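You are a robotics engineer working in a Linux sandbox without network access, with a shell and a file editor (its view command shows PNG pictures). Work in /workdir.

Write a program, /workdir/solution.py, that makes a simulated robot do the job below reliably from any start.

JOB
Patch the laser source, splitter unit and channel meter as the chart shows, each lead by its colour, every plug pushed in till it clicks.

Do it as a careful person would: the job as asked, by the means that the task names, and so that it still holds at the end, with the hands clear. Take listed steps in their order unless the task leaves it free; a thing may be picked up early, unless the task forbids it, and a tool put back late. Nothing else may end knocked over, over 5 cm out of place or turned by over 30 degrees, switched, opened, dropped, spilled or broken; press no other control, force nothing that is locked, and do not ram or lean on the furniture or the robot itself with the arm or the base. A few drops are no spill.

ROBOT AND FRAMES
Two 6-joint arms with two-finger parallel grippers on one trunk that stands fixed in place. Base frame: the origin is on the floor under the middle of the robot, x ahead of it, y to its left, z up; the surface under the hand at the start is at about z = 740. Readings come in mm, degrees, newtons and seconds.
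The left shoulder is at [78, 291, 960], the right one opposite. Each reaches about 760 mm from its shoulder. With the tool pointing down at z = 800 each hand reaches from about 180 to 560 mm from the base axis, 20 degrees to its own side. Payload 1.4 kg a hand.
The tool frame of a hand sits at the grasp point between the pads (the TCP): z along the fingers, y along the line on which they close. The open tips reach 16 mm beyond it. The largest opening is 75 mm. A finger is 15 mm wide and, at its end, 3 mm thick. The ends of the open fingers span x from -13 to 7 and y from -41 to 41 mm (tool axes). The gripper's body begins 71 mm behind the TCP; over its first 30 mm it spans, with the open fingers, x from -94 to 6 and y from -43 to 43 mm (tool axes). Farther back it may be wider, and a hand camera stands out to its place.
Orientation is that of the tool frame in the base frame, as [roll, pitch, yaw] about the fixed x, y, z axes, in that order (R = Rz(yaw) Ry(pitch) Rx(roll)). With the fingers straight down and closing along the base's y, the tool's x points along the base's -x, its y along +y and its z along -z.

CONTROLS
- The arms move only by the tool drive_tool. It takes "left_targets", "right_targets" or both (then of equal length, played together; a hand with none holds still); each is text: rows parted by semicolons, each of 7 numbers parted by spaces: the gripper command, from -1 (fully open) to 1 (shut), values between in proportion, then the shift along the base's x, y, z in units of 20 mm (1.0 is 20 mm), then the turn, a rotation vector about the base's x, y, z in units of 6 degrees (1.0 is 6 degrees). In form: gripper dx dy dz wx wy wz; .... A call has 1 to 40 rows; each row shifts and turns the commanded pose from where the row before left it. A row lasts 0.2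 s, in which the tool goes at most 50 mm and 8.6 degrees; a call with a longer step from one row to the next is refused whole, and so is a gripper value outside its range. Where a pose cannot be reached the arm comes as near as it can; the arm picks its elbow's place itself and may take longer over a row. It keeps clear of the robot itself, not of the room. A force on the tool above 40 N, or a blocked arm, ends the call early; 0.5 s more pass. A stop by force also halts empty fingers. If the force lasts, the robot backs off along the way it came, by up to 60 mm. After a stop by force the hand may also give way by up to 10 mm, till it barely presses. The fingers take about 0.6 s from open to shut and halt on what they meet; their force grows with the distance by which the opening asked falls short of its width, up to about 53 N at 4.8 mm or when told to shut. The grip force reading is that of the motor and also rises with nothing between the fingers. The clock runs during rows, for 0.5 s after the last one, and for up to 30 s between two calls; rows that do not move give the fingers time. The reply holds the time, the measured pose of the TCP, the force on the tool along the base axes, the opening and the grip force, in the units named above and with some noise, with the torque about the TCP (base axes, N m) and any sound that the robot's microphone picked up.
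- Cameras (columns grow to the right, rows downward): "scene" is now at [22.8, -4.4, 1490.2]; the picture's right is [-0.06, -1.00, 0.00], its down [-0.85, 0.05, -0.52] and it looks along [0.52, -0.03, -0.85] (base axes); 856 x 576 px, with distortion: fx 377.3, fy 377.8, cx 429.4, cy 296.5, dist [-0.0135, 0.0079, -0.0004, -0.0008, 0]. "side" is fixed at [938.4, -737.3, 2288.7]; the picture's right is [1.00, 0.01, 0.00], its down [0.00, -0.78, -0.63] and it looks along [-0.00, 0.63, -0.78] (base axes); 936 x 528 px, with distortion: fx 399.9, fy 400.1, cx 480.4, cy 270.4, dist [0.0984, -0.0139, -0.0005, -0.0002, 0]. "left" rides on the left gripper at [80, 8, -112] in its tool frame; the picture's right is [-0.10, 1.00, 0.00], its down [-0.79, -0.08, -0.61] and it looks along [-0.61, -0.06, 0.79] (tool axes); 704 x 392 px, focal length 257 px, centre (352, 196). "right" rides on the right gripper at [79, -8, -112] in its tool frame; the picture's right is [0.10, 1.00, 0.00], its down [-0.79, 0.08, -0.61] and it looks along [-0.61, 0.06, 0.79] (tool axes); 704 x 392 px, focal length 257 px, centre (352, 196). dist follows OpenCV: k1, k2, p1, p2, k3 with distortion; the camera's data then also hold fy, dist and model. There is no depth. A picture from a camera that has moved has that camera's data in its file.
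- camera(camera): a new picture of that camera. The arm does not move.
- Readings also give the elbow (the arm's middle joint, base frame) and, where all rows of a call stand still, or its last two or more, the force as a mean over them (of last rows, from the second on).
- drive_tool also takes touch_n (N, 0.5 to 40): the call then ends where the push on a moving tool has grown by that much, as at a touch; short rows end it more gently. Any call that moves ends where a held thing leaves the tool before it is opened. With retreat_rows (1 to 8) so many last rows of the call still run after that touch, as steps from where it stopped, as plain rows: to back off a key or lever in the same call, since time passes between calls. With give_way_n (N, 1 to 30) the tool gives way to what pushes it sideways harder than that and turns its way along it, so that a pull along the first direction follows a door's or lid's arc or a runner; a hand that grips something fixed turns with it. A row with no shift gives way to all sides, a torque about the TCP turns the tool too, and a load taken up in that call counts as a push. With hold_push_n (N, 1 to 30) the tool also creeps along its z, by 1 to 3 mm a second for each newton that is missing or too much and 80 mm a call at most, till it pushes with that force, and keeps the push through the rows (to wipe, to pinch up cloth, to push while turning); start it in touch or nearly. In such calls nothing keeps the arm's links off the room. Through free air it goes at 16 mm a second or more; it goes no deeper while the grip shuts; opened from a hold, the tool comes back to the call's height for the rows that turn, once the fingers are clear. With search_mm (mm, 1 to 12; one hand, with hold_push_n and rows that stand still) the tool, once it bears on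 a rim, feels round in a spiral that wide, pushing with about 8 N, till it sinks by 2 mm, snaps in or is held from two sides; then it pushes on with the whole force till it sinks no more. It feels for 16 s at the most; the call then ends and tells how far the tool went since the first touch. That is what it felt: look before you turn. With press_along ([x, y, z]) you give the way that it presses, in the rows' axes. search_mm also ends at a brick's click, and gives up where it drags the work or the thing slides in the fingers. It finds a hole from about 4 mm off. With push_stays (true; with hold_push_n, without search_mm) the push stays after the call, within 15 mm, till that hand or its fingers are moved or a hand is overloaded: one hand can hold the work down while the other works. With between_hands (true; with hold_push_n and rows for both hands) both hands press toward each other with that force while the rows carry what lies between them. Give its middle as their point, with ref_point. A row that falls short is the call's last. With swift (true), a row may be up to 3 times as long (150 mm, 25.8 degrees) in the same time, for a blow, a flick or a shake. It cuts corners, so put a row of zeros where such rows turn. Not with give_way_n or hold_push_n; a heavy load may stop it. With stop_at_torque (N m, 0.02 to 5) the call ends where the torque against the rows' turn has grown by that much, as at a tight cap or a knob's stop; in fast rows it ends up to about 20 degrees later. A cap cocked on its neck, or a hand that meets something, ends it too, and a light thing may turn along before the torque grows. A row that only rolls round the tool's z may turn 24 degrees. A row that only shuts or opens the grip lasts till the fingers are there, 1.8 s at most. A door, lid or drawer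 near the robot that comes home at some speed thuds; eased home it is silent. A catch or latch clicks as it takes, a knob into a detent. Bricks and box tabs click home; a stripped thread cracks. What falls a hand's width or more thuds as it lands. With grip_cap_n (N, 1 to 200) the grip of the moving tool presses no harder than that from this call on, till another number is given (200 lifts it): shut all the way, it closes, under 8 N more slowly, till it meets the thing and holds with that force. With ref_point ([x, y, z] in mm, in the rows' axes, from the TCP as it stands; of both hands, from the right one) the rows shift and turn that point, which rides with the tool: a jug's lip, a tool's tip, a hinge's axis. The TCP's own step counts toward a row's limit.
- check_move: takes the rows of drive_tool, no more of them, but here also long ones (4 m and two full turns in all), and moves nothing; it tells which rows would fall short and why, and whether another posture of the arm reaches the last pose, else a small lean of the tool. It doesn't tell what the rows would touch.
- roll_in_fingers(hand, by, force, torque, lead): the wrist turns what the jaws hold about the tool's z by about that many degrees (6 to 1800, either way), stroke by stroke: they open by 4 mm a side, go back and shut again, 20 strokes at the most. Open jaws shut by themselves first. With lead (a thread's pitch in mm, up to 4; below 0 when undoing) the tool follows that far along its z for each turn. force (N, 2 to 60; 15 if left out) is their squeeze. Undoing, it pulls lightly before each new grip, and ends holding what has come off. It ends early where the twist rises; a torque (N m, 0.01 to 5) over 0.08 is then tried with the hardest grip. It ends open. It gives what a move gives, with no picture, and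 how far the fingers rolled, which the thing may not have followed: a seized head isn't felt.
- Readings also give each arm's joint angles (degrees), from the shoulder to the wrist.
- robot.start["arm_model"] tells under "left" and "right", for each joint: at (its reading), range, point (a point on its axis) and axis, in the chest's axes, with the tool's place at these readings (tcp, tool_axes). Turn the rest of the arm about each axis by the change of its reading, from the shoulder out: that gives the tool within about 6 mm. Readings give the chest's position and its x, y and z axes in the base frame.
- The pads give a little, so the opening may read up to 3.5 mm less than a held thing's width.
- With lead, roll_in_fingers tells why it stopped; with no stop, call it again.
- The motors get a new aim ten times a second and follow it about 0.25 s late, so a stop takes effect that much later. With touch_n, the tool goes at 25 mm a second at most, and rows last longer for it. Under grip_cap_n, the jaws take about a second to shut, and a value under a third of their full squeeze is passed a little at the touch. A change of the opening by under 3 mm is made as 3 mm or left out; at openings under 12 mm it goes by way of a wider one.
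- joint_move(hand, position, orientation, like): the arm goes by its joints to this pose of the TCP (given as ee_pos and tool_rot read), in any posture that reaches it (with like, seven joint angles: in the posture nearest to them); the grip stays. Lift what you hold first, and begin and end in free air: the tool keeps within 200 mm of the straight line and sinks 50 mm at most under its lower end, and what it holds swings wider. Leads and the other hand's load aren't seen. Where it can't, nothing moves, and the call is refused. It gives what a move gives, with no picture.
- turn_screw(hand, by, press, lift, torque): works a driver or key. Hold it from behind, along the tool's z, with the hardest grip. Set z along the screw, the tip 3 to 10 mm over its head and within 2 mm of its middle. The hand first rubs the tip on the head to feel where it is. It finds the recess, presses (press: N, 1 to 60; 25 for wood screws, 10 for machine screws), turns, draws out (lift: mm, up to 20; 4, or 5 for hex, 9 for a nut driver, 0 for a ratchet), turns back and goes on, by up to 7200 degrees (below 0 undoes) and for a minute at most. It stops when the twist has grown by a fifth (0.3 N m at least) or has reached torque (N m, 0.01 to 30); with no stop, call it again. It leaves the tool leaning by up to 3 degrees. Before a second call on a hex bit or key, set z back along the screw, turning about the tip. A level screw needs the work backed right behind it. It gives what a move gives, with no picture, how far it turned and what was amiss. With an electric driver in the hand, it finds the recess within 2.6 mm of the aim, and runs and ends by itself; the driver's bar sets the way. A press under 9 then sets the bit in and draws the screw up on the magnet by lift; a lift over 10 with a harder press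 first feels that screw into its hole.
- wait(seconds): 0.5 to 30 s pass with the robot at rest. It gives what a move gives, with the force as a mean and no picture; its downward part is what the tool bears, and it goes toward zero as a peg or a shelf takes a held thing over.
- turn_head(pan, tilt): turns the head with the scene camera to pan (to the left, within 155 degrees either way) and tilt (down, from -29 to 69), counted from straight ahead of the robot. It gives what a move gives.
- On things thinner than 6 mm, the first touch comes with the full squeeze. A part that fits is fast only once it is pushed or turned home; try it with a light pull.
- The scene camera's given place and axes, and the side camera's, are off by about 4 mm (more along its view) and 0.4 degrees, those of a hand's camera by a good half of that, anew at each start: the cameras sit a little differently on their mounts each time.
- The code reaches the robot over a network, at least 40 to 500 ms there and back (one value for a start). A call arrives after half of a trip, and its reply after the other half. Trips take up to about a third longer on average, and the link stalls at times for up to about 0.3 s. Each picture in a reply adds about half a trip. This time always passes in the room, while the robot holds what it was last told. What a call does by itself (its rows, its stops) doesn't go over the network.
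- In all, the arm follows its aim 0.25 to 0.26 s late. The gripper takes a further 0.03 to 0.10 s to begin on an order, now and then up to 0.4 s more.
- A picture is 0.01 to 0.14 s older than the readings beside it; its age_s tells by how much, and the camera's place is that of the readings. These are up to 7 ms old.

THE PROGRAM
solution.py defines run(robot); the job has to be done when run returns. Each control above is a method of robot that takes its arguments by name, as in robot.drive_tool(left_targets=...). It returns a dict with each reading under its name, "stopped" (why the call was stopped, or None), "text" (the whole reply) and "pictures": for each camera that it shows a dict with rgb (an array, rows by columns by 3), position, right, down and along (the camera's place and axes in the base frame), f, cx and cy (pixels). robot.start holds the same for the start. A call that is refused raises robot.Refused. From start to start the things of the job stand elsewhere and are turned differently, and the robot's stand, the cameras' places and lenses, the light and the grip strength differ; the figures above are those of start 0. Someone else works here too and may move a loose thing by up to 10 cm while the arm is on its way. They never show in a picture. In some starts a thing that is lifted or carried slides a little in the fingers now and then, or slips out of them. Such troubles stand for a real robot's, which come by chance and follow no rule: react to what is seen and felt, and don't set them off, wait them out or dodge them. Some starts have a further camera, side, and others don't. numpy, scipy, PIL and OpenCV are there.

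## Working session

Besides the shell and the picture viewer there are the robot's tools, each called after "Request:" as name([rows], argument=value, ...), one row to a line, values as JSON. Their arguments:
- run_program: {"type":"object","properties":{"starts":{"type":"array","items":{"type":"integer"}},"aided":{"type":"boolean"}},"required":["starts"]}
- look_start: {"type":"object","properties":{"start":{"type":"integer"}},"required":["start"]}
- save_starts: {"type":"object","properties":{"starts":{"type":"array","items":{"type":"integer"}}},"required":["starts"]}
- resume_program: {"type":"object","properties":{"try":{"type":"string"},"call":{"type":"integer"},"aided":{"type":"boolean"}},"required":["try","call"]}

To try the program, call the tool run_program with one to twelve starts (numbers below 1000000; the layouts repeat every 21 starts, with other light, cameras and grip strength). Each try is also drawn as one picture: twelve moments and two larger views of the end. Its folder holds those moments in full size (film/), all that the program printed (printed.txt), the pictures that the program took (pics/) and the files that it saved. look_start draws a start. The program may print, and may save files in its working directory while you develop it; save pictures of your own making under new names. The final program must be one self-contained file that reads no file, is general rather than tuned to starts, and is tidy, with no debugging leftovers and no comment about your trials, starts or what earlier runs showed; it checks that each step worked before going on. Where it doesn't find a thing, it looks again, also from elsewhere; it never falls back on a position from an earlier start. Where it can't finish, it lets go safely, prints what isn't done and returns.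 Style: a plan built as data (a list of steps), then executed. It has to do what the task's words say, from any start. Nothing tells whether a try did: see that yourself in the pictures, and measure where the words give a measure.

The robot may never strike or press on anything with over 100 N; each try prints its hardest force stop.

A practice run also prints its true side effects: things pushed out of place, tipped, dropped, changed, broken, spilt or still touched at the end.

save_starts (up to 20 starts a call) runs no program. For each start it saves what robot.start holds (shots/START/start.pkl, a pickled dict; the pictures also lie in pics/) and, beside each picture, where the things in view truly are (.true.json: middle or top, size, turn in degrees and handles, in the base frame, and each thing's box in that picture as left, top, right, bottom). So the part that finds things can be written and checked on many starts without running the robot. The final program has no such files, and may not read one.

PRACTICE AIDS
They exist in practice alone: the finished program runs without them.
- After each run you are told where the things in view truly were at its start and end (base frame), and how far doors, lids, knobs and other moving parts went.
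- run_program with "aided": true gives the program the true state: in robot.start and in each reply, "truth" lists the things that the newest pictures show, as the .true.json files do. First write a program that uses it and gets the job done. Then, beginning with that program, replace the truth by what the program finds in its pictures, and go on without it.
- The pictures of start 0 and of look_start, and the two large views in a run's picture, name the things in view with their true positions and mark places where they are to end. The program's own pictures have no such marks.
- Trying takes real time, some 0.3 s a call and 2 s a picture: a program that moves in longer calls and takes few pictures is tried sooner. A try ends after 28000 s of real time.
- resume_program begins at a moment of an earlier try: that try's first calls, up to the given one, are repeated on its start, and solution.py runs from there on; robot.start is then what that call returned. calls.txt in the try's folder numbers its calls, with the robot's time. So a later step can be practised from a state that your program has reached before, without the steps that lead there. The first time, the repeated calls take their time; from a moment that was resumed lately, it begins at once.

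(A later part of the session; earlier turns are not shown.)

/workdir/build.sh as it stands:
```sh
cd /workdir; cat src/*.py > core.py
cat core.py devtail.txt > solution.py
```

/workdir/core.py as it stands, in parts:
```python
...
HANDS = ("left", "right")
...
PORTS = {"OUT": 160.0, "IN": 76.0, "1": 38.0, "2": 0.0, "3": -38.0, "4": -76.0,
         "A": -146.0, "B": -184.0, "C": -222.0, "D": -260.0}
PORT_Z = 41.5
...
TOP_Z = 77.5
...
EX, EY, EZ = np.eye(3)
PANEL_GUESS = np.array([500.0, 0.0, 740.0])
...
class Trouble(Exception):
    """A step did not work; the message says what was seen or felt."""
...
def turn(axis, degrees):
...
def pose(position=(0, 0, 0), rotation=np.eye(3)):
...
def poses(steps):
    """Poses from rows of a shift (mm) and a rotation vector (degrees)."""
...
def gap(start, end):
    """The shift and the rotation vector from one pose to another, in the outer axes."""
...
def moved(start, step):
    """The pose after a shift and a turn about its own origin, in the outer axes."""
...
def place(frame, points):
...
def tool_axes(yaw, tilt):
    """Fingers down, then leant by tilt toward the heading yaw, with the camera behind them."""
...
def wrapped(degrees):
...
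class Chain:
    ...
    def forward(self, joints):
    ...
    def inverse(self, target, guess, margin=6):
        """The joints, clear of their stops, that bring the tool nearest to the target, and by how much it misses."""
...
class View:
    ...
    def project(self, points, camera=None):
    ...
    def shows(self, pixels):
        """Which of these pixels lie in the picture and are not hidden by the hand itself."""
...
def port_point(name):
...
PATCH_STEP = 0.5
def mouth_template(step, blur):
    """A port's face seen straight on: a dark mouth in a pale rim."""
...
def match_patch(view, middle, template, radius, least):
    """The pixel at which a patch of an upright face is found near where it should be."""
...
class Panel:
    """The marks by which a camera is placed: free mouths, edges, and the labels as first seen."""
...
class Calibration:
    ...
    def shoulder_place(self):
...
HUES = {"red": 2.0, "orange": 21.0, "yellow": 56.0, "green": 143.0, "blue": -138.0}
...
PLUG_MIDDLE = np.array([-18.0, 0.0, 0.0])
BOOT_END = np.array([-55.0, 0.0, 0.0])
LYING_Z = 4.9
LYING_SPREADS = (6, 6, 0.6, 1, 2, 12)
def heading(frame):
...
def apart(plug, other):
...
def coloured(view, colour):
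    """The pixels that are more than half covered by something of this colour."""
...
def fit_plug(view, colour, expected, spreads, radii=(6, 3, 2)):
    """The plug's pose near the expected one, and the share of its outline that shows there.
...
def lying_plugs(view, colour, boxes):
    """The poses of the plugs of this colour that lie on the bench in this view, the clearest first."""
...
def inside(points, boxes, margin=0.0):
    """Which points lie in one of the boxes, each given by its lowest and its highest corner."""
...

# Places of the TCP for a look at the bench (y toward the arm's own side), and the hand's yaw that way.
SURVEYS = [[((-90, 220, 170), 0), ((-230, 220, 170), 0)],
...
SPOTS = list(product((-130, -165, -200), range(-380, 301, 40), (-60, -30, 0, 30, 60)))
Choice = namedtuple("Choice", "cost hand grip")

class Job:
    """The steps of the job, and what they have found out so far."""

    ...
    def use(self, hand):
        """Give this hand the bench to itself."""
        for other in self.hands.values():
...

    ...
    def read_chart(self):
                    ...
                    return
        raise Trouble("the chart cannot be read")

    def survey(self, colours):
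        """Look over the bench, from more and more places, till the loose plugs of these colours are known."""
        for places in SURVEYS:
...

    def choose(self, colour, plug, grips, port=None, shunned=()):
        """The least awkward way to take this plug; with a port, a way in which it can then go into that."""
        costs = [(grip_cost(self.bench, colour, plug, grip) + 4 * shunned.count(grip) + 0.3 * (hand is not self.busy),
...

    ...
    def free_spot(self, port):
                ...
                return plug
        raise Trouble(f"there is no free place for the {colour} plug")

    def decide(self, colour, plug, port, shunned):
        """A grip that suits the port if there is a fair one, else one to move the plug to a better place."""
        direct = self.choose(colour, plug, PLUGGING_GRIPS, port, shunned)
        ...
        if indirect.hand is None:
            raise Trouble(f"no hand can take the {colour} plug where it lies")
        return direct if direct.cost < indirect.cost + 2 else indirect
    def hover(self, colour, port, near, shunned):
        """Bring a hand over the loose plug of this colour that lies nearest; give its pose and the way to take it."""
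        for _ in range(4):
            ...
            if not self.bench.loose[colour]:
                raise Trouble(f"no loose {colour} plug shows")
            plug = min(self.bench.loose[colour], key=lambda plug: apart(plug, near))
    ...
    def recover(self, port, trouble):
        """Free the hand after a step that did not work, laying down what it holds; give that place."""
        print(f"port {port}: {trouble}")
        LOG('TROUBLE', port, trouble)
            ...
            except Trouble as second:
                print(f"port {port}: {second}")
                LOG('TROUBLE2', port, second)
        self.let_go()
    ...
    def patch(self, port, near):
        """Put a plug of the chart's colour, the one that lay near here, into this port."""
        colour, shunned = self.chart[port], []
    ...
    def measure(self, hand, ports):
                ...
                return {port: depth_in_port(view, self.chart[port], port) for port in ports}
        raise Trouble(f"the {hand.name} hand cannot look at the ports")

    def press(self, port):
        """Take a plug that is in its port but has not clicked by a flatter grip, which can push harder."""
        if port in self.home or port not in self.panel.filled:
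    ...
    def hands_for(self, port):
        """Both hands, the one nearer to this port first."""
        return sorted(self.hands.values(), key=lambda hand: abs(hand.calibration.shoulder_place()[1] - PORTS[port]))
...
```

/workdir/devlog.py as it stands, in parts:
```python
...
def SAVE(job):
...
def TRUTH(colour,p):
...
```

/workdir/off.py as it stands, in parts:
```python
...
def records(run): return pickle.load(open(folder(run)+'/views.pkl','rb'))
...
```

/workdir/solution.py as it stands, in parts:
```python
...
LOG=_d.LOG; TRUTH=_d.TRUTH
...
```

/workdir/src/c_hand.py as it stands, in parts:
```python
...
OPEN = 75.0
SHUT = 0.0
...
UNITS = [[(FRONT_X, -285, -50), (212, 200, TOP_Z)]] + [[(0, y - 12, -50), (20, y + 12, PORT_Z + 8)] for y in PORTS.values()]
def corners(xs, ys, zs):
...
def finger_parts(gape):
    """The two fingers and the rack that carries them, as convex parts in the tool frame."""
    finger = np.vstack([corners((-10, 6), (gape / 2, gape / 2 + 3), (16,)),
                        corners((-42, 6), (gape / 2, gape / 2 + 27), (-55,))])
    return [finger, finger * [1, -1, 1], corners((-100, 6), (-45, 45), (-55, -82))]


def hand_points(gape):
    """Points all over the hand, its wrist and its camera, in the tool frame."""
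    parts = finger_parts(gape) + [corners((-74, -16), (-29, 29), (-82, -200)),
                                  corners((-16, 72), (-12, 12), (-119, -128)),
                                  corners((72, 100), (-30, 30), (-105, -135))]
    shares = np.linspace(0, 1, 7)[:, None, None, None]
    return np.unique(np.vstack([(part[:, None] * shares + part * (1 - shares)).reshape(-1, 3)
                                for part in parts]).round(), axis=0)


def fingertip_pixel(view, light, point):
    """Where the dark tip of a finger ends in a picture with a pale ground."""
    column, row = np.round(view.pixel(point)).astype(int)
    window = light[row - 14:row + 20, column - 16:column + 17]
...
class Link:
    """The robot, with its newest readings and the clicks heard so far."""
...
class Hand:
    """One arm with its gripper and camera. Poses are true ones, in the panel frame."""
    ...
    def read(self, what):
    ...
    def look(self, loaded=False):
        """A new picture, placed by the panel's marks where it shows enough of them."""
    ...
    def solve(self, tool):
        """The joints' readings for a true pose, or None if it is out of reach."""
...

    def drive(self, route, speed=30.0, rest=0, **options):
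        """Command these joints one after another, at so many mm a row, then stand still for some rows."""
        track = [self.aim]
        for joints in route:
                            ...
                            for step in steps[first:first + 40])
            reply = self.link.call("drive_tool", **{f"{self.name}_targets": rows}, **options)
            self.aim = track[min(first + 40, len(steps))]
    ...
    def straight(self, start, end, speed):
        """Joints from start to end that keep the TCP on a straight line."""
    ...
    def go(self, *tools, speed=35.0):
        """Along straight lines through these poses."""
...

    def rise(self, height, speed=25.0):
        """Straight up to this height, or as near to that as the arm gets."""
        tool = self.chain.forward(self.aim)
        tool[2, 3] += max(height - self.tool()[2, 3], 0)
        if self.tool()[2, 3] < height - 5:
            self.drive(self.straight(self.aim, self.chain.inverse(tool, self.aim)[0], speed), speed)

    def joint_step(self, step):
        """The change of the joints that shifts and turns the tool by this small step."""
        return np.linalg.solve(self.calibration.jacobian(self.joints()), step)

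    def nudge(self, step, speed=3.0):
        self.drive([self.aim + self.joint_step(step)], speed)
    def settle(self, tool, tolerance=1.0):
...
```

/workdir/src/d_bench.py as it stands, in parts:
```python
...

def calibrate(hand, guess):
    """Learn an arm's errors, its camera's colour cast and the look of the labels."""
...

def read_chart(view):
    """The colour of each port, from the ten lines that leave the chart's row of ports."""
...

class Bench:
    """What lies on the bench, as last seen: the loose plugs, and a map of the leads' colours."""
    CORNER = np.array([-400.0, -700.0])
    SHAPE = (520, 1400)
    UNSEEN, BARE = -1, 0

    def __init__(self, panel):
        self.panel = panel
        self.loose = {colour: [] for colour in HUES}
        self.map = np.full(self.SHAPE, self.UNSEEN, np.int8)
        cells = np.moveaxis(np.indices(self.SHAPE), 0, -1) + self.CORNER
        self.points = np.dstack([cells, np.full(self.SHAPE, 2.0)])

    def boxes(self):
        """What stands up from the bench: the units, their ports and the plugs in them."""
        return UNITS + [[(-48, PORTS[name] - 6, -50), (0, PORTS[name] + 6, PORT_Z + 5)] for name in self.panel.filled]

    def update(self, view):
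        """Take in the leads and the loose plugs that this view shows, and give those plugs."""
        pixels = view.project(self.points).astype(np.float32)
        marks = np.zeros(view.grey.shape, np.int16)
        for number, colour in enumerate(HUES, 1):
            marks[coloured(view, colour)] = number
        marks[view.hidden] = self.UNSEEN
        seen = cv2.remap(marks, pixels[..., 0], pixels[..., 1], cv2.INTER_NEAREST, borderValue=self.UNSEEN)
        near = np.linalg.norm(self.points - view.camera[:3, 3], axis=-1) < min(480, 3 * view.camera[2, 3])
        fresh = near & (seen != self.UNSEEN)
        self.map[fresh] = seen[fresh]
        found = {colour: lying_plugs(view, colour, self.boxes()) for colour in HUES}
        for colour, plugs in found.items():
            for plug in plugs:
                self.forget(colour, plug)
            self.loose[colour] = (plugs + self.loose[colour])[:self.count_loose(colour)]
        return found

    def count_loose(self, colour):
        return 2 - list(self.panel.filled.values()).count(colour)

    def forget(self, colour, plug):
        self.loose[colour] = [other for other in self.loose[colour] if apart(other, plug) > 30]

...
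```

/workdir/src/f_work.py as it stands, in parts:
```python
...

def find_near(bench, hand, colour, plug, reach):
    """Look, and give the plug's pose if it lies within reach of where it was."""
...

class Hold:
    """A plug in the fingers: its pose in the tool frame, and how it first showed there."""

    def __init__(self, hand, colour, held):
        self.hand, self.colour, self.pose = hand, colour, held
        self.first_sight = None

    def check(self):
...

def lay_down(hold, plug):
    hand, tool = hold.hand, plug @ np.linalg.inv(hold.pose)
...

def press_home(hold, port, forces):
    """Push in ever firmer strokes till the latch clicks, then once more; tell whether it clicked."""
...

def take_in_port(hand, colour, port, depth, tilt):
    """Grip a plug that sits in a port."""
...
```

View /workdir/v/a.png

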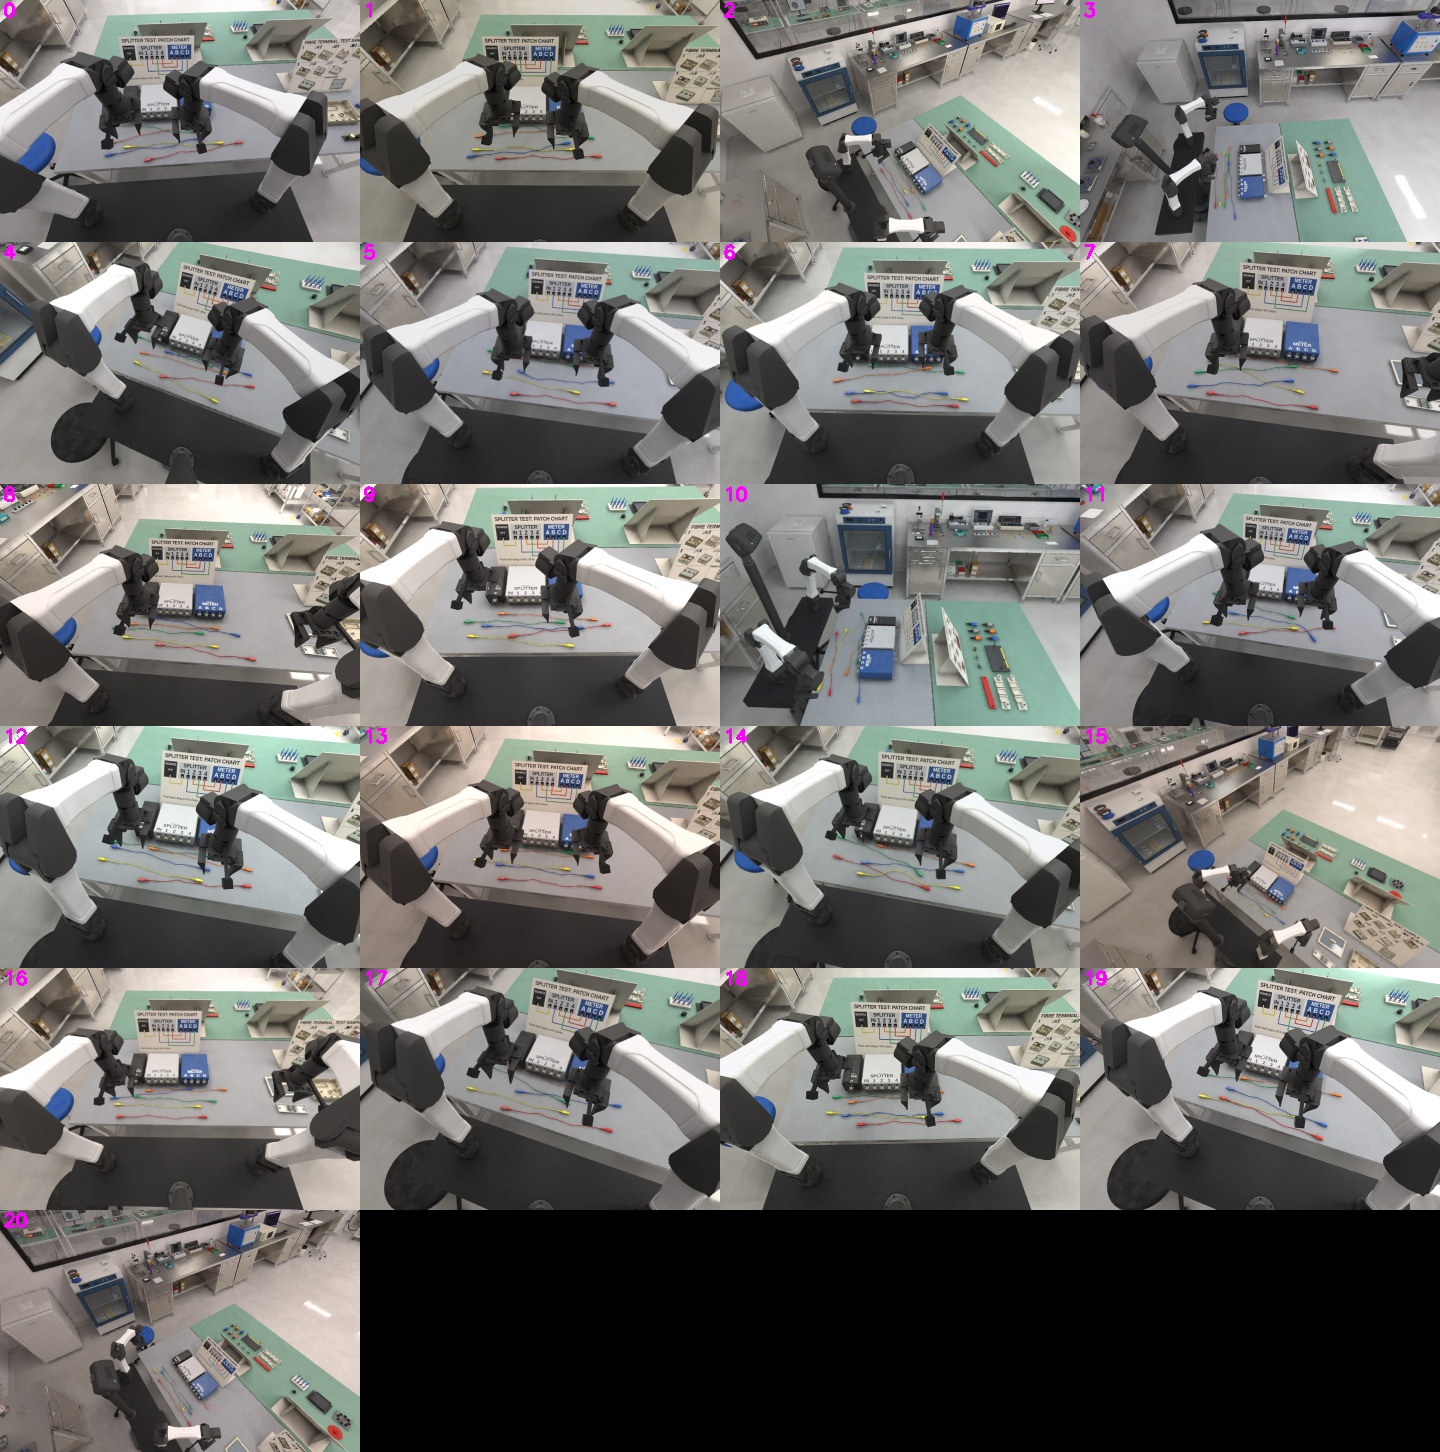

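```bash
cd /workdir && python3 - <<'E'
s=open('/workdir/src/d_bench.py').read()
s=s[:s.index("class Bench:")]+'''class Bench:
    """What lies on the bench, as last seen: the loose plugs, and a map of the leads' colours."""
    CORNER = np.array([-400.0, -700.0])
    SHAPE = (520, 1400)
    UNSEEN, BARE = -1, 0
    NUMBERS = {colour: number for number, colour in enumerate(HUES, 1)}

    def __init__(self, panel):
        self.panel = panel
        self.sighted = {colour: [] for colour in HUES}
        self.map = np.full(self.SHAPE, self.UNSEEN, np.int8)
        cells = np.moveaxis(np.indices(self.SHAPE), 0, -1) + self.CORNER
        self.points = np.dstack([cells, np.full(self.SHAPE, 2.0)])

    def boxes(self):
        """What stands up from the bench: the units, their ports and the plugs in them."""
        return UNITS + [[(-48, PORTS[name] - 6, -50), (0, PORTS[name] + 6, PORT_Z + 5)] for name in self.panel.filled]

    def update(self, view):
        """Take in the leads and the loose plugs that this view shows, and give those plugs."""
        pixels = view.project(self.points).astype(np.float32)
        marks = np.zeros(view.grey.shape, np.int16)
        for colour, number in self.NUMBERS.items():
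            marks[coloured(view, colour)] = number
        marks[view.hidden] = self.UNSEEN
        seen = cv2.remap(marks, pixels[..., 0], pixels[..., 1], cv2.INTER_NEAREST, borderValue=self.UNSEEN)
        near = np.linalg.norm(self.points - view.camera[:3, 3], axis=-1) < min(480, 2.2 * view.camera[2, 3])
        fresh = near & (seen != self.UNSEEN)
        self.map[fresh] = seen[fresh]
        found = {colour: lying_plugs(view, colour, self.boxes()) for colour in HUES}
        for colour, plugs in found.items():
            self.sighted[colour] = plugs + [old for old in self.sighted[colour] if not self.gone(colour, old)
                                            and all(apart(old, plug) > 30 for plug in plugs)]
        return found

    def gone(self, colour, plug):
        marks = self.marks_at(place(plug, corners(np.arange(-40, 1), np.arange(-14, 15), (0,))))
        return np.mean(marks == self.UNSEEN) < 0.2 and np.mean(marks == self.NUMBERS[colour]) < 0.05

    def count_loose(self, colour):
        return 2 - list(self.panel.filled.values()).count(colour)

    def loose(self, colour):
        return self.sighted[colour][:self.count_loose(colour)]

    def forget(self, colour, plug):
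        self.sighted[colour] = [other for other in self.sighted[colour] if apart(other, plug) > 30]

    def cells(self, points):
        cells = np.clip(np.round(points[..., :2] - self.CORNER).astype(int), 0, np.array(self.SHAPE) - 1)
        return cells[..., 0], cells[..., 1]

    def marks_at(self, points):
        return self.map[self.cells(points)]

    def foreign_at(self, colour, points):
        marks = self.marks_at(points)
        return (marks > self.BARE) & (marks != self.NUMBERS[colour])

    def clearance_at(self, colour, points):
        """How far these points lie from other leads, from this one's other plug and from what has not been seen."""
        free = (self.map == self.BARE) | (self.map == self.NUMBERS[colour])
        for plug in self.loose(colour):
            free[self.cells(place(plug, corners(np.arange(-70, 1), (-5, 5), (0,))))] = False
        return cv2.distanceTransform(free.astype(np.uint8), cv2.DIST_L2, 5)[self.cells(points)]
'''
open('/workdir/src/d_bench.py','w').write(s)

s=open('/workdir/src/c_hand.py').read()
old=s[s.index("def hand_points"):s.index("def fingertip_pixel")]
new='''def hand_points(gape):
    """Points all over the hand, its wrist and its camera, in the tool frame."""
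    parts = finger_parts(gape) + [corners((-74, -16), (-29, 29), (-82, -200)),
                                  corners((-85, -5), (-40, 40), (-200, -260)),
                                  corners((-16, 72), (-12, 12), (-119, -128)),
                                  corners((72, 100), (-30, 30), (-105, -135))]
    shares = np.array(list(product(np.linspace(0, 1, 13), repeat=3)))
    shares = shares[((shares == 0) | (shares == 1)).any(1)]
    weights = np.array([np.prod(np.where(corner, shares, 1 - shares), axis=1) for corner in product((0, 1), repeat=3)])
    return np.vstack([weights.T @ part for part in parts])


'''
s=s.replace(old,new)
s=s.replace('''    finger = np.vstack([corners((-10, 6), (gape / 2, gape / 2 + 3), (16,)),
                        corners((-42, 6), (gape / 2, gape / 2 + 27), (-55,))])
''','''    finger = np.vstack([corners((-11, 6), (gape / 2, gape / 2 + 3), (16,)),
                        corners((-42, 6), (gape / 2, gape / 2 + 27), (-55,))])
''')
s=s.replace('''    def drive(self, route, speed=30.0, rest=0, **options):
        """Command these joints one after another, at so many mm a row, then stand still for some rows."""
''','''    def drive(self, route, speed=30.0, rest=0):
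        """Command these joints one after another, at so many mm a row, then stand still for some rows."""
''').replace("**{f\"{self.name}_targets\": rows}, **options)","**{f\"{self.name}_targets\": rows})")
old=s[s.index("    def rise(self"):s.index("    def joint_step")]
new='''    def rise(self, height, speed=25.0):
        """Straight up to this height, or as near to that as the arm gets."""
        tool = self.chain.forward(self.aim)
        tool[2, 3] += max(height - self.tool()[2, 3], 0)
        try:
            if self.tool()[2, 3] < height - 5:
                self.drive(self.straight(self.aim, self.chain.inverse(tool, self.aim)[0], speed), speed)
        except Trouble:
            if self.tool()[2, 3] < min(height - 15, TOP_Z + 15) or self.gape == SHUT and self.read("opening") < 2:
                raise

'''
s=s.replace(old,new)
open('/workdir/src/c_hand.py','w').write(s)
E
cat > src/e_grip.py <<'E'


# ---------------------------------------------------------------- ways to take a plug

# The hand's tilt along the plug, its turn off the plug's heading (the pads turn the plug as they shut),
# its lean to the side, and the place along the plug.
Grip = namedtuple("Grip", "tilt skew lean along")
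BODY, BOOT = -22.5, -41.0
PAD = np.array([-2.0, 0.0, 8.0])
PLUGGING_GRIPS = [Grip(tilt, skew, 0, BODY) for tilt, skew in product((35, 30, 40, 25), (0, -12, 12, -24, 24))]
MOVING_GRIPS = [Grip(*choice) for choice in product((20, 5), (0, -20, 20, 180, 160, -160), (0, -10, 10, -20, 20, -30, 30),
                                                    (BODY, -14, BOOT))]
TRAVEL_Z = 130.0
HOVER_Z = 105.0
CARRY_Z = 100.0
LEAD_LENGTH = 400.0


def grip_gape(grip):
    return round((15 if grip.along == BOOT else 20) + 18 * abs(np.sin(np.radians(grip.skew))))


HAND_POINTS = {gape: hand_points(gape) for gape in {grip_gape(grip) for grip in PLUGGING_GRIPS + MOVING_GRIPS}}


def grip_frame(plug, grip):
    """The frame on the plug's axis, midway between the pads."""
    middle = place(plug, [grip.along, 0, 0]) * [1, 1, 0] + LYING_Z * EZ
    return pose(middle, turn("z", heading(plug) + grip.skew) @ turn("x", grip.lean))


def fingertip_height(tool, gape):
    return place(tool, np.vstack(finger_parts(gape)[:2]))[:, 2].min()


def grip_pose(plug, grip):
    """The tool's pose with the open fingers on the bench on both sides of the plug."""
    frame, axes = grip_frame(plug, grip), tool_axes(0, grip.tilt)
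    tool = frame @ pose(-axes @ PAD * EX, axes)
    tool[:3, 3] -= frame[:3, 2] * fingertip_height(tool, grip_gape(grip)) / frame[2, 2]
    return tool


def hover_pose(hand, plug, grip):
    """A pose over the plug, turned as for this grip, from which the camera looks down on it."""
    for height, tilt in product((HOVER_Z, HOVER_Z - 10), (8, 20, grip.tilt)):
        frame = pose(place(plug, PLUG_MIDDLE) * [1, 1, 0], turn("z", heading(plug) + grip.skew))
        tool = frame @ pose((-1.5 * (tilt - 8), 0, height), tool_axes(0, tilt))
        if hand.solve(tool) is not None:
            return tool
    return None


def raised(tool, height):
    return moved(tool, [0, 0, height, 0, 0, 0])


def held_pose(plug, tool, grip):
    """Where the plug will lie in the tool frame once the pads have turned it."""
    lying = np.linalg.inv(tool) @ plug
    ahead = tool[:3, :3].T @ turn("z", heading(plug)) @ EX * [1, 0, 1]
    ahead, side = ahead / np.linalg.norm(ahead), np.sign(lying[1, 1]) * EY
    middle = place(lying, [grip.along, 0, 0]) * [1, 0, 1]
    return pose(middle, np.transpose([ahead, side, np.cross(ahead, side)])) @ pose(-grip.along * EX)


def plain_hold(tilt):
    """The plug in the tool frame after a square grip at this tilt."""
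    plug, grip = pose(LYING_Z * EZ), Grip(tilt, 0, 0, BODY)
    return held_pose(plug, grip_pose(plug, grip), grip)


def port_hold(tilt):
    """The plug in the tool frame after a grip off the bench, with the pads' middle on its axis."""
    axes = tool_axes(0, tilt)
    return np.linalg.inv(pose(BODY * EX - axes @ PAD, axes))


def at_port(port, held, x, height=0.0):
    """The tool's pose with the held plug in line with a port and its nose at x."""
    return pose(port_point(port) + [x, 0, height]) @ np.linalg.inv(held)


def reaches_port(hand, port, held):
    """Whether the hand can bring the held plug to the port, with some bend left in the elbow to push."""
    joints = [hand.solve(at_port(port, held, *spot)) for spot in ((16, 0), (-14, 0), (-14, 45))]
    return all(angles is not None and angles[2] > 30 for angles in joints)


def reaches_down(hand, tool):
    return all(hand.solve(raised(tool, height)) is not None for height in (-8, 55))


def has_room(bench, tool, gape, margin):
    points = place(tool, HAND_POINTS[gape])
    near = (points[:, 0] > -48 - margin) & (points[:, 2] < TOP_Z + margin)
    return not inside(points[near], bench.boxes(), margin).any()


def grip_cost(bench, colour, plug, grip, margin):
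    """How awkward a grip is, mostly for other leads under the fingers; endless if the hand has no room."""
    gape = grip_gape(grip)
    if not has_room(bench, grip_pose(plug, grip), gape, margin):
        return np.inf
    under = corners(np.arange(-11, 12), np.arange(-gape / 2 - 4, gape / 2 + 4.1), (0,))
    foreign = np.sum(bench.foreign_at(colour, place(grip_frame(plug, grip), under)))
    skew = abs(np.sin(np.radians(grip.skew)))
    thin = (1 + abs(grip.lean) / 5) * (grip.along == BOOT)
    return foreign / 10 + 5 * skew + abs(grip.lean) / 10 + abs(grip.tilt - 34) / 15 + (grip.along != BODY) + thin
E
python3 - <<'E'
s=open('/workdir/src/f_work.py').read()
old=s[s.index("def find_near"):s.index("class Hold")]
new='''def find_near(bench, hand, colour, plug):
    """Look down, and give the pose of the plug that was seen here; it may have been moved meanwhile."""
    view = hand.look()
    others = [other for other in bench.loose(colour) if apart(other, plug) > 30]
    found = [seen for seen in bench.update(view)[colour] if all(apart(seen, other) > 25 for other in others)]
    found.sort(key=lambda seen: apart(seen, plug))
    if found and apart(found[0], plug) < 30:
        return found[0]
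    fitted, share = fit_plug(view, colour, plug, LYING_SPREADS, (10, 6, 3, 2))
    LOG('  find_near', [round(apart(f, plug)) for f in found], share, apart(fitted, plug))
    bench.forget(colour, plug)
    if share > 0.45 or found:
        plug = fitted if share > 0.45 else found[0]
        bench.forget(colour, plug)
        bench.sighted[colour].insert(0, plug)
        return plug
    raise Trouble(f"the {colour} plug is not where it was")


def straddle(hand, colour, plug, grip):
    """Set the open fingers on the bench on both sides of the plug; give the plug's pose and the tool's."""
    hand.gape = grip_gape(grip)
    hand.go(raised(grip_pose(plug, grip), 55))
    hand.go(raised(grip_pose(plug, grip), 28), speed=20.0)
    plug, share = fit_plug(hand.look(), colour, plug, (2.5, 5, 1, 3, 3, 8), (14, 8, 3, 2))
    LOG('  low', share, plug[:3, 3])
    if share < 0.4:
        raise Trouble(f"the {colour} plug is not under the fingers")
    for _ in range(3):
        hand.settle(raised(grip_pose(plug, grip), 13), 1.2)
        hand.touch_down(13)
        view = hand.look()
        plug, share = fit_plug(view, colour, plug, (1.3, 4, 0.8, 2, 2, 6), (8, 4, 2, 2))
        miss = grip_frame(plug, grip)[:3, :3].T @ gap(grip_pose(plug, grip), view.tool)[:3]
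        LOG('  touch', 'share', share, 'miss', miss, plug[:3, 3], view.placed, TRUTH(colour, plug))
        if share < 0.4:
            break
        if -3.5 < miss[0] < 2.5 and abs(miss[1]) < 4.5 and miss[2] < 4:
            return plug, view.tool
        hand.nudge([0, 0, 25, 0, 0, 0], speed=10.0)
    raise Trouble(f"the fingers do not come down beside the {colour} plug")


def shut_on(hand, colour, least, most):
    hand.set_gape(SHUT)
    width = hand.read("opening")
    LOG('  opening', width)
    if not least < width < most:
        hand.set_gape(LOOSE_GAPE)
        raise Trouble(f"the grip on the {colour} plug is {width:.1f} mm wide")
    return width


'''
s=s.replace(old,new)
s=s.replace('''    """A plug in the fingers: its pose in the tool frame, and how it first showed there."""

    def __init__(self, hand, colour, held):
        self.hand, self.colour, self.pose = hand, colour, held
        self.first_sight = None
''','''    """A plug in the fingers: its pose in the tool frame, how it first showed there, and the hand's lean on the bench."""

    def __init__(self, hand, colour, held, lean=0.0):
        self.hand, self.colour, self.pose, self.lean = hand, colour, held, lean
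        self.first_sight = None

    def resting(self, plug):
        """The tool's pose that lays the plug down here."""
        return plug @ pose(rotation=turn("x", self.lean)) @ np.linalg.inv(self.pose)
''')
old=s[s.index("def lay_down"):s.index("def press_home")]
new='''def lay_down(hold, plug, height):
    """Carry the plug at this height to its place, and let go of it on the bench."""
    hand, tool = hold.hand, hold.resting(plug)
    hand.go(raised(tool, height), speed=20.0)
    hand.go(raised(tool, 12), speed=15.0)
    hand.touch_down(12)
    hand.nudge([0, 0, 3, 0, 0, 0])
    hand.set_gape(LOOSE_GAPE)


def approach(hold, port, height):
    """Creep up to the port till the nose is just within its mouth, or on its rim."""
    hand = hold.hand

    def step_to(x):
        hand.nudge(gap(hand.tool(), at_port(port, hold.pose, x, height)) * [1, 0.5, 0.5, 0.5, 0.5, 0.5])

    step_to(-8.5)
    for x in (-6, -4.5, -4, -4):
        step_to(x)
        hand.look()
        if x > -5 and np.abs(hold.nose(port) - height * EZ)[1:].max() < 0.8:
            break
    LOG('   near', hold.nose(port))
    for x in (-2.7, -1.3, 0):
        step_to(x)


def enter(hold, port):
    """Bring the nose into the port's mouth: there it yields to a growing push, which on the rim it does not."""
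    hand, heights = hold.hand, [0.2, 0.2, 1.9, -1.5, 0.2]
    for _ in range(7):
        hand.settle(at_port(port, hold.pose, -12), 1.5)
        hold.check()
        approach(hold, port, heights[0])
        base, noses = hand.aim, []
        for force in (3.0, 8.5):
            hand.drive([hand.bent(base, force * EX, port_point(port))], speed=6.0)
            noses.append(hold.nose_seen(port))
        first, second = noses
        LOG('  enter', heights[0], first, second, TRUTH(hold.colour, pose(port_point(port))))
        hand.drive([base], speed=10.0)
        in_line = np.abs(second - first)[1:].max() < 1.5 and np.abs(second[1:]).max() < 5
        if in_line and second[0] > max(first[0] + 0.6, -1):
            return
        hand.nudge([-14, 0, 0, 0, 0, 0], speed=5.0)
        if hold.nose(port)[0] > second[0] - 3:
            LOG('  stuck', hold.nose(port))
            return
        if in_line and abs(second[0] - RIM_X) > 1:
            hold.slide(np.clip(RIM_X - second[0], -6, 6))
        elif np.abs(first - heights[0] * EZ)[1:].max() < 1.1:
            heights.pop(0)
        if not heights:
            break
    raise Trouble(f"the {hold.colour} plug does not find the mouth of port {port}")


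'''
s=s.replace(old,new)
s=s.replace('''def take_in_port''','''def mouth_shows(view, port):
    point = port_point(port)
    blur = 0.2 + 0.8 * np.linalg.norm(point - view.camera[:3, 3]) / view.focal
    return match_patch(view, point, mouth_template(PATCH_STEP, blur), 3, 0.8) is not None


def take_in_port''')
open('/workdir/src/f_work.py','w').write(s)
E
cat > src/g_job.py <<'E'


# ---------------------------------------------------------------- the job

# Places of the TCP for a look at the bench (y toward the arm's own side), and the hand's yaw that way.
SURVEYS = [[((-90, 220, 170), 0), ((-230, 220, 170), 0)],
           [((-60, 100, 120), 0), ((-160, 60, 120), 0), ((-60, 220, 120), 0), ((-160, 200, 120), 0),
            ((-200, 330, 150), 40), ((-110, 340, 130), 0), ((-100, 120, 120), -50), ((-100, 180, 120), 50)]]
PORT_GROUPS = (("OUT", "IN"), ("1", "2", "3", "4"), ("A", "B", "C", "D"))
STROKES = (12, 17, 22, 27, 32)
FIRM_STROKES = (24, 31, 38)
ROUNDS = 4
Choice = namedtuple("Choice", "cost hand grip")


def off_path(point, path):
    """How far a point lies from a line with corners, seen from above."""
    points = np.vstack([np.linspace(start, end, 40) for start, end in zip(path, path[1:])])
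    return np.linalg.norm((points - point)[:, :2], axis=1).min()


class Job:
    """The steps of the job, and what they have found out so far."""

    def __init__(self, robot):
        self.link, self.panel = Link(robot), Panel()
        self.bench = Bench(self.panel)
        self.hands = {name: Hand(self.link, name, self.panel) for name in HANDS}
        self.panel_guess = PANEL_GUESS
        self.chart = {}
        self.home = set()
        self.busy = self.hold = self.flat_width = None

    def use(self, hand):
        """Give this hand the bench to itself."""
        for other in self.hands.values():
            if other is not hand and self.busy in (None, other):
                other.park()
        self.busy = hand
        return hand

    def hands_for(self, port):
        """Both hands, the one nearer to this port first."""
        return sorted(self.hands.values(), key=lambda hand: abs(hand.calibration.shoulder_place()[1] - PORTS[port]))

    # Looking

    def calibrate(self, name):
        hand = self.use(self.hands[name])
        calibrate(hand, self.panel_guess)
        self.panel_guess = hand.chain.points[0] - hand.calibration.shoulder_place()
        LOG('cal', name, self.panel_guess, len(hand.calibration.views), list(self.panel.labels))

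    def read_chart(self):
        hand = self.busy
        for camera in ((-40, -40, 260), (-20, -100, 230), (-80, 20, 280), (-60, -160, 260)):
            tool = hand.pose_to_see(np.array(camera, float), (340, -50, 150), 105)
            if hand.solve(tool) is not None:
                hand.go(tool)
                self.chart = read_chart(hand.look())
                if self.chart:
                    return
        raise Trouble("the chart cannot be read")

    def look_from(self, hand, tool, gape=OPEN):
        self.use(hand).rise(min(TRAVEL_Z, tool[2, 3]))
        hand.gape = gape
        hand.go(tool)

    def survey(self, colours):
        """Look over the bench, from more and more places, till the loose plugs of these colours are known."""
        for places in SURVEYS:
            for hand in sorted(self.hands.values(), key=lambda hand: hand is not self.busy):
                for (x, y, z), yaw in places:
                    if all(len(self.bench.loose(colour)) == self.bench.count_loose(colour) for colour in colours):
                        return
                    tool = pose((x, hand.side * y - 50, z), tool_axes(hand.side * yaw, 0))
                    if hand.solve(tool) is not None:
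                        self.look_from(hand, tool)
                        self.bench.update(hand.look())

    def view_ports(self, hand, ports, steep=True):
        """A picture of these ports, from above or from the front."""
        middle = np.mean([port_point(port) for port in ports], axis=0)
        for back, height in ((95, 125), (110, 115), (125, 130)) if steep else ((170, 100), (150, 110)):
            tool = hand.pose_to_see(middle + [-back, 0, height], middle - 20 * EX, 130)
            tool[2, 3] = max(tool[2, 3], HOVER_Z)
            if hand.solve(tool) is not None:
                self.look_from(hand, tool)
                view = hand.look()
                self.bench.update(view)
                return view
        raise Trouble(f"the {hand.name} hand cannot look at the ports")

    def inspect(self, ports):
        """See what sits in these ports, and how deep."""
        unclear = list(ports)
        for steep in (True, False):
            view = self.view_ports(self.hands_for(ports[len(ports) // 2])[0], unclear, steep)
            for port in list(unclear):
                depth = depth_in_port(view, self.chart[port], port)
                if depth is not None:
                    self.panel.filled[port] = self.chart[port]
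                    if steep and depth < SEATED_X - 2:
                        self.home.discard(port)
                elif mouth_shows(view, port):
                    self.panel.filled.pop(port, None)
                    self.home.discard(port)
                else:
                    continue
                unclear.remove(port)
            if not unclear:
                break

    # Planning

    def choose(self, colour, plug, grips, port=None, shunned=(), margin=4):
        """The least awkward way to take this plug; with a port, a way in which it can then go into that."""
        costs = {grip: grip_cost(self.bench, colour, plug, grip, margin) + 3 * shunned.count(grip) for grip in grips}
        choices = [Choice(cost + 0.3 * (hand is not self.busy), hand, grip)
                   for grip, cost in costs.items() for hand in self.hands.values() if cost < np.inf]
        suits = {}
        for cost, hand, grip in sorted(choices, key=lambda choice: choice.cost):
            if (hand, grip.tilt) not in suits:
                suits[hand, grip.tilt] = port is None or reaches_port(hand, port, plain_hold(grip.tilt))
            if (suits[hand, grip.tilt] and reaches_down(hand, grip_pose(plug, grip))
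                    and hover_pose(hand, plug, grip) is not None):
                return Choice(cost, hand, grip)
        return Choice(np.inf, None, None)

    def decide(self, colour, plug, port, shunned):
        """A grip that suits the port if there is a fair one, else one to move the plug to a better place."""
        direct = self.choose(colour, plug, PLUGGING_GRIPS, port, shunned)
        if direct.cost < 4.5:
            return direct
        for margin in (4, 1):
            indirect = self.choose(colour, plug, PLUGGING_GRIPS + MOVING_GRIPS, None, shunned, margin)
            if indirect.hand is not None:
                return direct if direct.cost < indirect.cost + 2 else indirect
        raise Trouble(f"no hand can take the {colour} plug where it lies")

    def pair_up(self, colour):
        """Each empty port of this colour with the loose plug that suits it better."""
        ports = [port for port in PORTS if self.chart[port] == colour and port not in self.panel.filled]

        def effort(pairs):
            return sum(min(self.choose(colour, plug, PLUGGING_GRIPS, port).cost, 6) + abs(plug[1, 3] - PORTS[port]) / 60
                       for port, plug in pairs)

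        plugs = self.bench.loose(colour)
        return min((list(zip(order, plugs)) for order in (ports, ports[::-1])), key=effort)

    def plan(self):
        """The steps that are still to do. A plug goes in before those whose leads would come to hang over it."""
        pairs = {port: plug for colour in HUES for port, plug in self.pair_up(colour)}
        ends = {port: place(pairs[port], BOOT_END) if port in pairs else port_point(port) - 110 * EX for port in PORTS}
        steps = [("press", port) for port in self.panel.filled if port not in self.home]

        def harm(port):
            partner = next(other for other in PORTS if other != port and self.chart[other] == self.chart[port])
            path = [port_point(port), port_point(port) - 110 * EX, ends[partner]]
            near = [(place(plug, PLUG_MIDDLE), other) for other, plug in pairs.items() if other not in (port, partner)]
            covering = sum(np.clip(1.4 - off_path(middle, path) / 30, 0, 1) for middle, _ in near)
            crowding = sum(2 * (middle[0] > -90 and abs(middle[1] - PORTS[port]) < 170) for middle, _ in near)
            x, y = pairs[port][:2, 3]
            return covering + crowding + np.hypot(x, 2 * max(abs(y + 50) - 230, 0)) / 150

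        while pairs:
            port = min(pairs, key=harm)
            steps += [("patch", port, pairs.pop(port)), ("press", port)]
            ends[port] = port_point(port) - 110 * EX
        return steps + [("inspect", ports) for ports in PORT_GROUPS]

    def free_spot(self, port):
        """A bare place near by to lay the held plug, from which it can be taken straight to its port."""
        hold, colour = self.hold, self.hold.colour
        here = hold.hand.tool() @ hold.pose
        grid = np.array([(x, y, LYING_Z, 0, 0, heading(here) + yaw) for x, y, yaw in product(
            range(-200, -44, 13), range(-380, 241, 16), (0, -20, 20, -45, 45, -75, 75))])
        plugs = poses(grid) @ pose(-PLUG_MIDDLE)
        along = (plugs @ np.array([(x, 0, 0, 1) for x in (-3, -22, -40, -60)]).T)[:, :3].swapaxes(1, 2)
        clutter = np.maximum([10, 20, 10, 5] - self.bench.clearance_at(colour, along), 0).sum(1)
        shift = along[:, -1, :2] - place(here, BOOT_END)[:2]
        anchors = [port_point(name) + BOOT_END for name, other in self.panel.filled.items() if other == colour]
        ends = anchors + [place(plug, BOOT_END) for plug in self.bench.loose(colour)] + [place(here, BOOT_END)]
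        stretch = np.maximum(np.linalg.norm(along[:, -1] - ends[0], axis=1) - LEAD_LENGTH + 30, 0)
        costs = (clutter / 3 + np.linalg.norm(shift, axis=1) / 80 + np.maximum(-shift @ here[:2, 0], 0) / 60
                 + np.abs(wrapped(grid[:, 5] - heading(here))) / 45 + stretch / (1 if anchors else 40))
        takers = [hand for hand in self.hands.values() if reaches_port(hand, port, plain_hold(30))]
        for plug in plugs[np.argsort(costs)[:1500]]:
            tools = [grip_pose(plug, Grip(30, skew, 0, BODY)) for skew in (-9, 9)]
            if (all(has_room(self.bench, tool, 20, 8) for tool in tools + [hold.resting(plug)])
                    and any(all(reaches_down(hand, tool) for tool in tools) for hand in takers)
                    and reaches_down(hold.hand, hold.resting(plug))):
                return plug
        raise Trouble(f"there is no free place for the {colour} plug")

    # Working

    def hover(self, colour, port, near, shunned):
        """Bring a hand over the loose plug of this colour that lies nearest; give its pose and the way to take it."""
        for _ in range(4):
            self.survey([colour])
            if not self.bench.loose(colour):
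                raise Trouble(f"no loose {colour} plug shows")
            plug = min(self.bench.loose(colour), key=lambda plug: apart(plug, near))
            first = self.decide(colour, plug, port, shunned)
            self.look_from(first.hand, hover_pose(first.hand, plug, first.grip), 45)
            near = find_near(self.bench, first.hand, colour, plug)
            choice = self.decide(colour, near, port, shunned)
            LOG(' fetch', colour, port, near[:3, 3], round(heading(near)), choice.hand.name, choice.grip, round(choice.cost, 1), TRUTH(colour, near))
            if choice.hand is first.hand and apart(near, plug) < 40 and abs(choice.grip.skew - first.grip.skew) < 60:
                break
        else:
            self.look_from(choice.hand, hover_pose(choice.hand, near, choice.grip), 45)
        return near, choice.grip

    def pick_up(self, colour, plug, grip):
        hand = self.busy
        plug, tool = straddle(hand, colour, plug, grip)
        width = shut_on(hand, colour, *((2.5, 8) if grip.along == BOOT else (7.5, 11.8)))
        if grip in PLUGGING_GRIPS:
            self.flat_width = self.flat_width or width
            if width < self.flat_width - 0.7:
                hand.set_gape(LOOSE_GAPE)
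                raise Trouble(f"the {colour} plug lies on its side")
        self.bench.forget(colour, plug)
        self.hold = Hold(hand, colour, held_pose(plug, tool, grip), grip.lean * np.sign(np.cos(np.radians(grip.skew))))
        ahead = place(plug, corners(np.arange(grip.along + 8, 1), np.arange(-8, 9), (0,)))
        if np.sum(self.bench.foreign_at(colour, ahead)) > 15:
            LOG('  draw back')
            hand.nudge([*(plug[:2, 0] * grip.along), 6, 0, 0, 0], speed=8.0)

    def put_down(self, port):
        """Lay the held plug at a better place, and give that."""
        hand, hold = self.busy, self.hold
        spot = self.free_spot(port)
        near = apart(spot, hand.tool() @ hold.pose) < 90
        LOG('  move to', spot[:3, 3], heading(spot))
        hand.rise(40 if near else CARRY_Z, speed=12.0)
        lay_down(hold, spot, max(hand.tool()[2, 3] - hold.resting(spot)[2, 3], 25) if near else 55)
        self.bench.sighted[hold.colour].insert(0, spot)
        self.hold = None
        hand.rise(70, speed=15.0)
        return spot

    def plug_in(self, port):
        hand, hold = self.busy, self.hold
        hand.rise(50, speed=12.0)
        hold.check()
        hand.rise(CARRY_Z)
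        way = [at_port(port, hold.pose, *spot) for spot in ((-70, 50), (-14, 45))]
        hand.go(*[tool for tool in way if hand.solve(tool) is not None], speed=25.0)
        hand.go(at_port(port, hold.pose, -14), speed=15.0)
        enter(hold, port)
        self.panel.filled[port] = hold.colour
        self.push_home(port, STROKES)

    def push_home(self, port, forces):
        hold, self.hold = self.hold, None
        if press_home(hold, port, forces):
            self.home.add(port)
        LOG('  pressed', port, port in self.home, hold.nose(port), TRUTH(hold.colour, pose(port_point(port))))
        self.let_go()

    def let_go(self):
        self.hold = None
        self.busy.set_gape(LOOSE_GAPE)
        self.busy.rise(HOVER_Z, speed=12.0)

    def recover(self, port, trouble):
        """Free the hand after a step that did not work, laying down what it holds; give that place."""
        print(f"port {port}: {trouble}")
        LOG('TROUBLE', port, trouble)
        hand = self.busy
        if self.hold and hand.read("opening") > 2:
            try:
                if self.hold.nose(port)[0] > -20 and abs(self.hold.nose(port)[2]) < 20:
                    hand.nudge([-25, 0, 0, 0, 0, 0], speed=8.0)
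                    hand.rise(CARRY_Z)
                return self.put_down(port)
            except Trouble as second:
                print(f"port {port}: {second}")
                LOG('TROUBLE2', port, second)
        self.let_go()
        return None

    def patch(self, port, near):
        """Put a plug of the chart's colour, the one that lay near here, into this port."""
        colour, shunned = self.chart[port], []
        for _ in range(4):
            if port in self.panel.filled:
                return
            try:
                near, grip = self.hover(colour, port, near, shunned)
                shunned.append(grip)
                self.pick_up(colour, near, grip)
                shunned.pop()
                if grip in PLUGGING_GRIPS and reaches_port(self.busy, port, self.hold.pose):
                    self.plug_in(port)
                else:
                    near = self.put_down(port)
            except Trouble as trouble:
                spot = self.recover(port, trouble)
                near = near if spot is None else spot

    def press(self, port):
        """Take a plug that is in its port but has not clicked by a flatter grip, which can push harder."""
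        if port in self.home or port not in self.panel.filled:
            return
        ways = [(hand, tilt) for tilt in (50, 42, 35) for hand in self.hands_for(port)
                if reaches_port(hand, port, port_hold(tilt))]
        for hand, tilt in ways[:2]:
            try:
                depth = depth_in_port(self.view_ports(hand, [port]), self.chart[port], port)
                if depth is None:
                    self.inspect([port])
                if port in self.panel.filled:
                    self.hold = take_in_port(hand, self.chart[port], port, 5 if depth is None else depth, tilt)
                    self.push_home(port, FIRM_STROKES)
            except Trouble as trouble:
                self.hold = None
                self.recover(port, trouble)
            if port in self.home or port not in self.panel.filled:
                return

    def park(self):
        self.busy.rise(TRAVEL_Z)
        self.busy.gape = OPEN
        self.busy.park()

    def execute(self, plan):
        for name, *arguments in plan:
            getattr(self, name)(*arguments)


def run(robot):
    job = Job(robot)
    try:
        job.execute([("calibrate", "left"), ("read_chart",), ("calibrate", "right")])
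        for _ in range(2):
            job.survey(HUES)
            plan = job.plan()
            LOG(' '.join(f'{step[1]}({step[2][0, 3]:.0f},{step[2][1, 3]:.0f})' for step in plan if len(step) > 2))
            job.execute(plan)
            if len(job.home) == len(PORTS):
                break
        job.park()
    finally:
        SAVE(job)
E
sh build.sh; cat > t_replay.py <<'E'
# replay views of a run through lying_plugs, compare with truth
from off import *
import time
run=sys.argv[1]; O=np.array([float(x) for x in sys.argv[2].split(',')]); R=records(run)
panel=Panel(); B=Bench(panel)
for n,r in enumerate(R,1):
    if r['white'] is None or r['camera'][2,3]<140 or not r['truth']: continue
    v=view(run,n,R); panel.filled=r['filled']
    T=r['truth']; T=T.get('things',[]) if isinstance(T,dict) else T
    out=[]
    for c in HUES:
        f=lying_plugs(v,c,B.boxes())
        tr=[np.array(t['centre'])-O for t in T if t['name']==c+' test plug' and t['centre'][2]<765]
        for p in f:
            d=min([np.linalg.norm(place(p,[-26.5,0,0])-t) for t in tr],default=999)
            if d>10: out.append(f'FALSE {c} {p[:2,3].round()} d{d:.0f}')
        for t in tr:
            px=v.project(t+np.array([[0,0,0],[28,0,0],[-28,0,0],[0,28,0],[0,-28,0]]))
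            if v.shows(px).all() and np.linalg.norm(t-v.camera[:3,3])<330 and not any(np.linalg.norm(place(p,[-26.5,0,0])-t)<10 for p in f): out.append(f'miss {c} {t[:3].round()}')
    if out: print(n,'; '.join(out))
E
python3 t_replay.py 028_start0 505.8,75.1,740; python3 t_replay.py 028_start1 505.8,75.1,740
```

```text
22 FALSE red [-161. -396.] d32; FALSE yellow [-161. -305.] d22; miss yellow [-156. -300.    5.]; FALSE blue [-131. -218.] d15; miss blue [-125. -205.    5.]
28 miss orange [ -24. -196.    5.]; miss yellow [-156. -300.    5.]; miss green [ -81. -190.    5.]; miss blue [-125. -205.    5.]
29 FALSE red [-176.   70.] d48; FALSE orange [-69. 283.] d56; miss orange [-120.  252.    5.]; FALSE yellow [-92. 178.] d53; FALSE yellow [-92. 168.] d55; miss yellow [-146.  156.    5.]; FALSE green [ 77. 295.] d79; miss green [ -7. 260.   5.]; FALSE blue [-136.  275.] d50
30 FALSE blue [-179.  555.] d311
31 FALSE blue [-181.  546.] d299; FALSE blue [-245.  649.] d384; FALSE blue [-217.  541.] d303
41 FALSE blue [-183.  569.] d333; FALSE blue [-123.  578.] d328
45 FALSE blue [-253.  463.] d233; FALSE blue [-314.  455.] d239
51 FALSE blue [-159.  504.] d259; FALSE blue [-253.  483.] d262; FALSE blue [-320.  481.] d268
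56 FALSE blue [-300.  428.] d206; FALSE blue [-313.  426.] d213
61 FALSE blue [-180.  483.] d247; FALSE blue [-234.  496.] d247; FALSE blue [-303.  492.] d268
110 FALSE blue [-337.  489.] d336; FALSE blue [-168.  510.] d330; FALSE blue [-252.  489.] d327
114 FALSE blue [-255.  482.] d322; FALSE blue [-141.  511.] d331
116 FALSE blue [-85. 513.] d346
144 FALSE red [-153. -365.] d63; FALSE green [ -10. -252.] d78; miss blue [-123. -205.    5.]
162 FALSE red [-157.   52.] d65; FALSE blue [-121.  196.] d68; FALSE blue [-124.  190.] d66
166 FALSE red [-161.   53.] d60; FALSE blue [-126.  196.] d63
169 miss orange [ -38. -186.    6.]; FALSE green [ -10. -255.] d79; miss green [ -80. -189.    5.]; miss blue [-123. -205.    5.]
175 miss orange [ -38. -186.    6.]; FALSE green [  -6. -261.] d87; miss green [ -80. -189.    5.]; miss blue [-123. -205.    5.]
176 FALSE blue [-253.  496.] d326; FALSE blue [-340.  491.] d337; FALSE blue [-149.  509.] d332
230 FALSE blue [-253.  388.] d304
241 miss orange [ -38. -186.    6.]
247 FALSE blue [-122. -218.] d15; miss blue [-123. -205.    5.]
251 miss blue [-123. -205.    5.]
259 FALSE blue [-121. -221.] d11; miss blue [-123. -205.    5.]
290 miss orange [ -38. -186.    6.]
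25 FALSE red [-200.  180.] d40; FALSE orange [-74. 342.] d80; miss orange [-75. 236.   5.]; FALSE yellow [-159.  330.] d71; FALSE green [  6. 185.] d44; FALSE blue [-204.  350.] d72
124 FALSE blue [-175.  537.] d373; FALSE blue [-35. 517.] d379; FALSE blue [-153.  536.] d377
126 FALSE blue [-187.  510.] d369
161 FALSE blue [-267.  519.] d359; FALSE blue [-267.  520.] d359; FALSE blue [-189.  524.] d347; FALSE blue [-74. 512.] d351
183 FALSE blue [-316.  973.] d795
```

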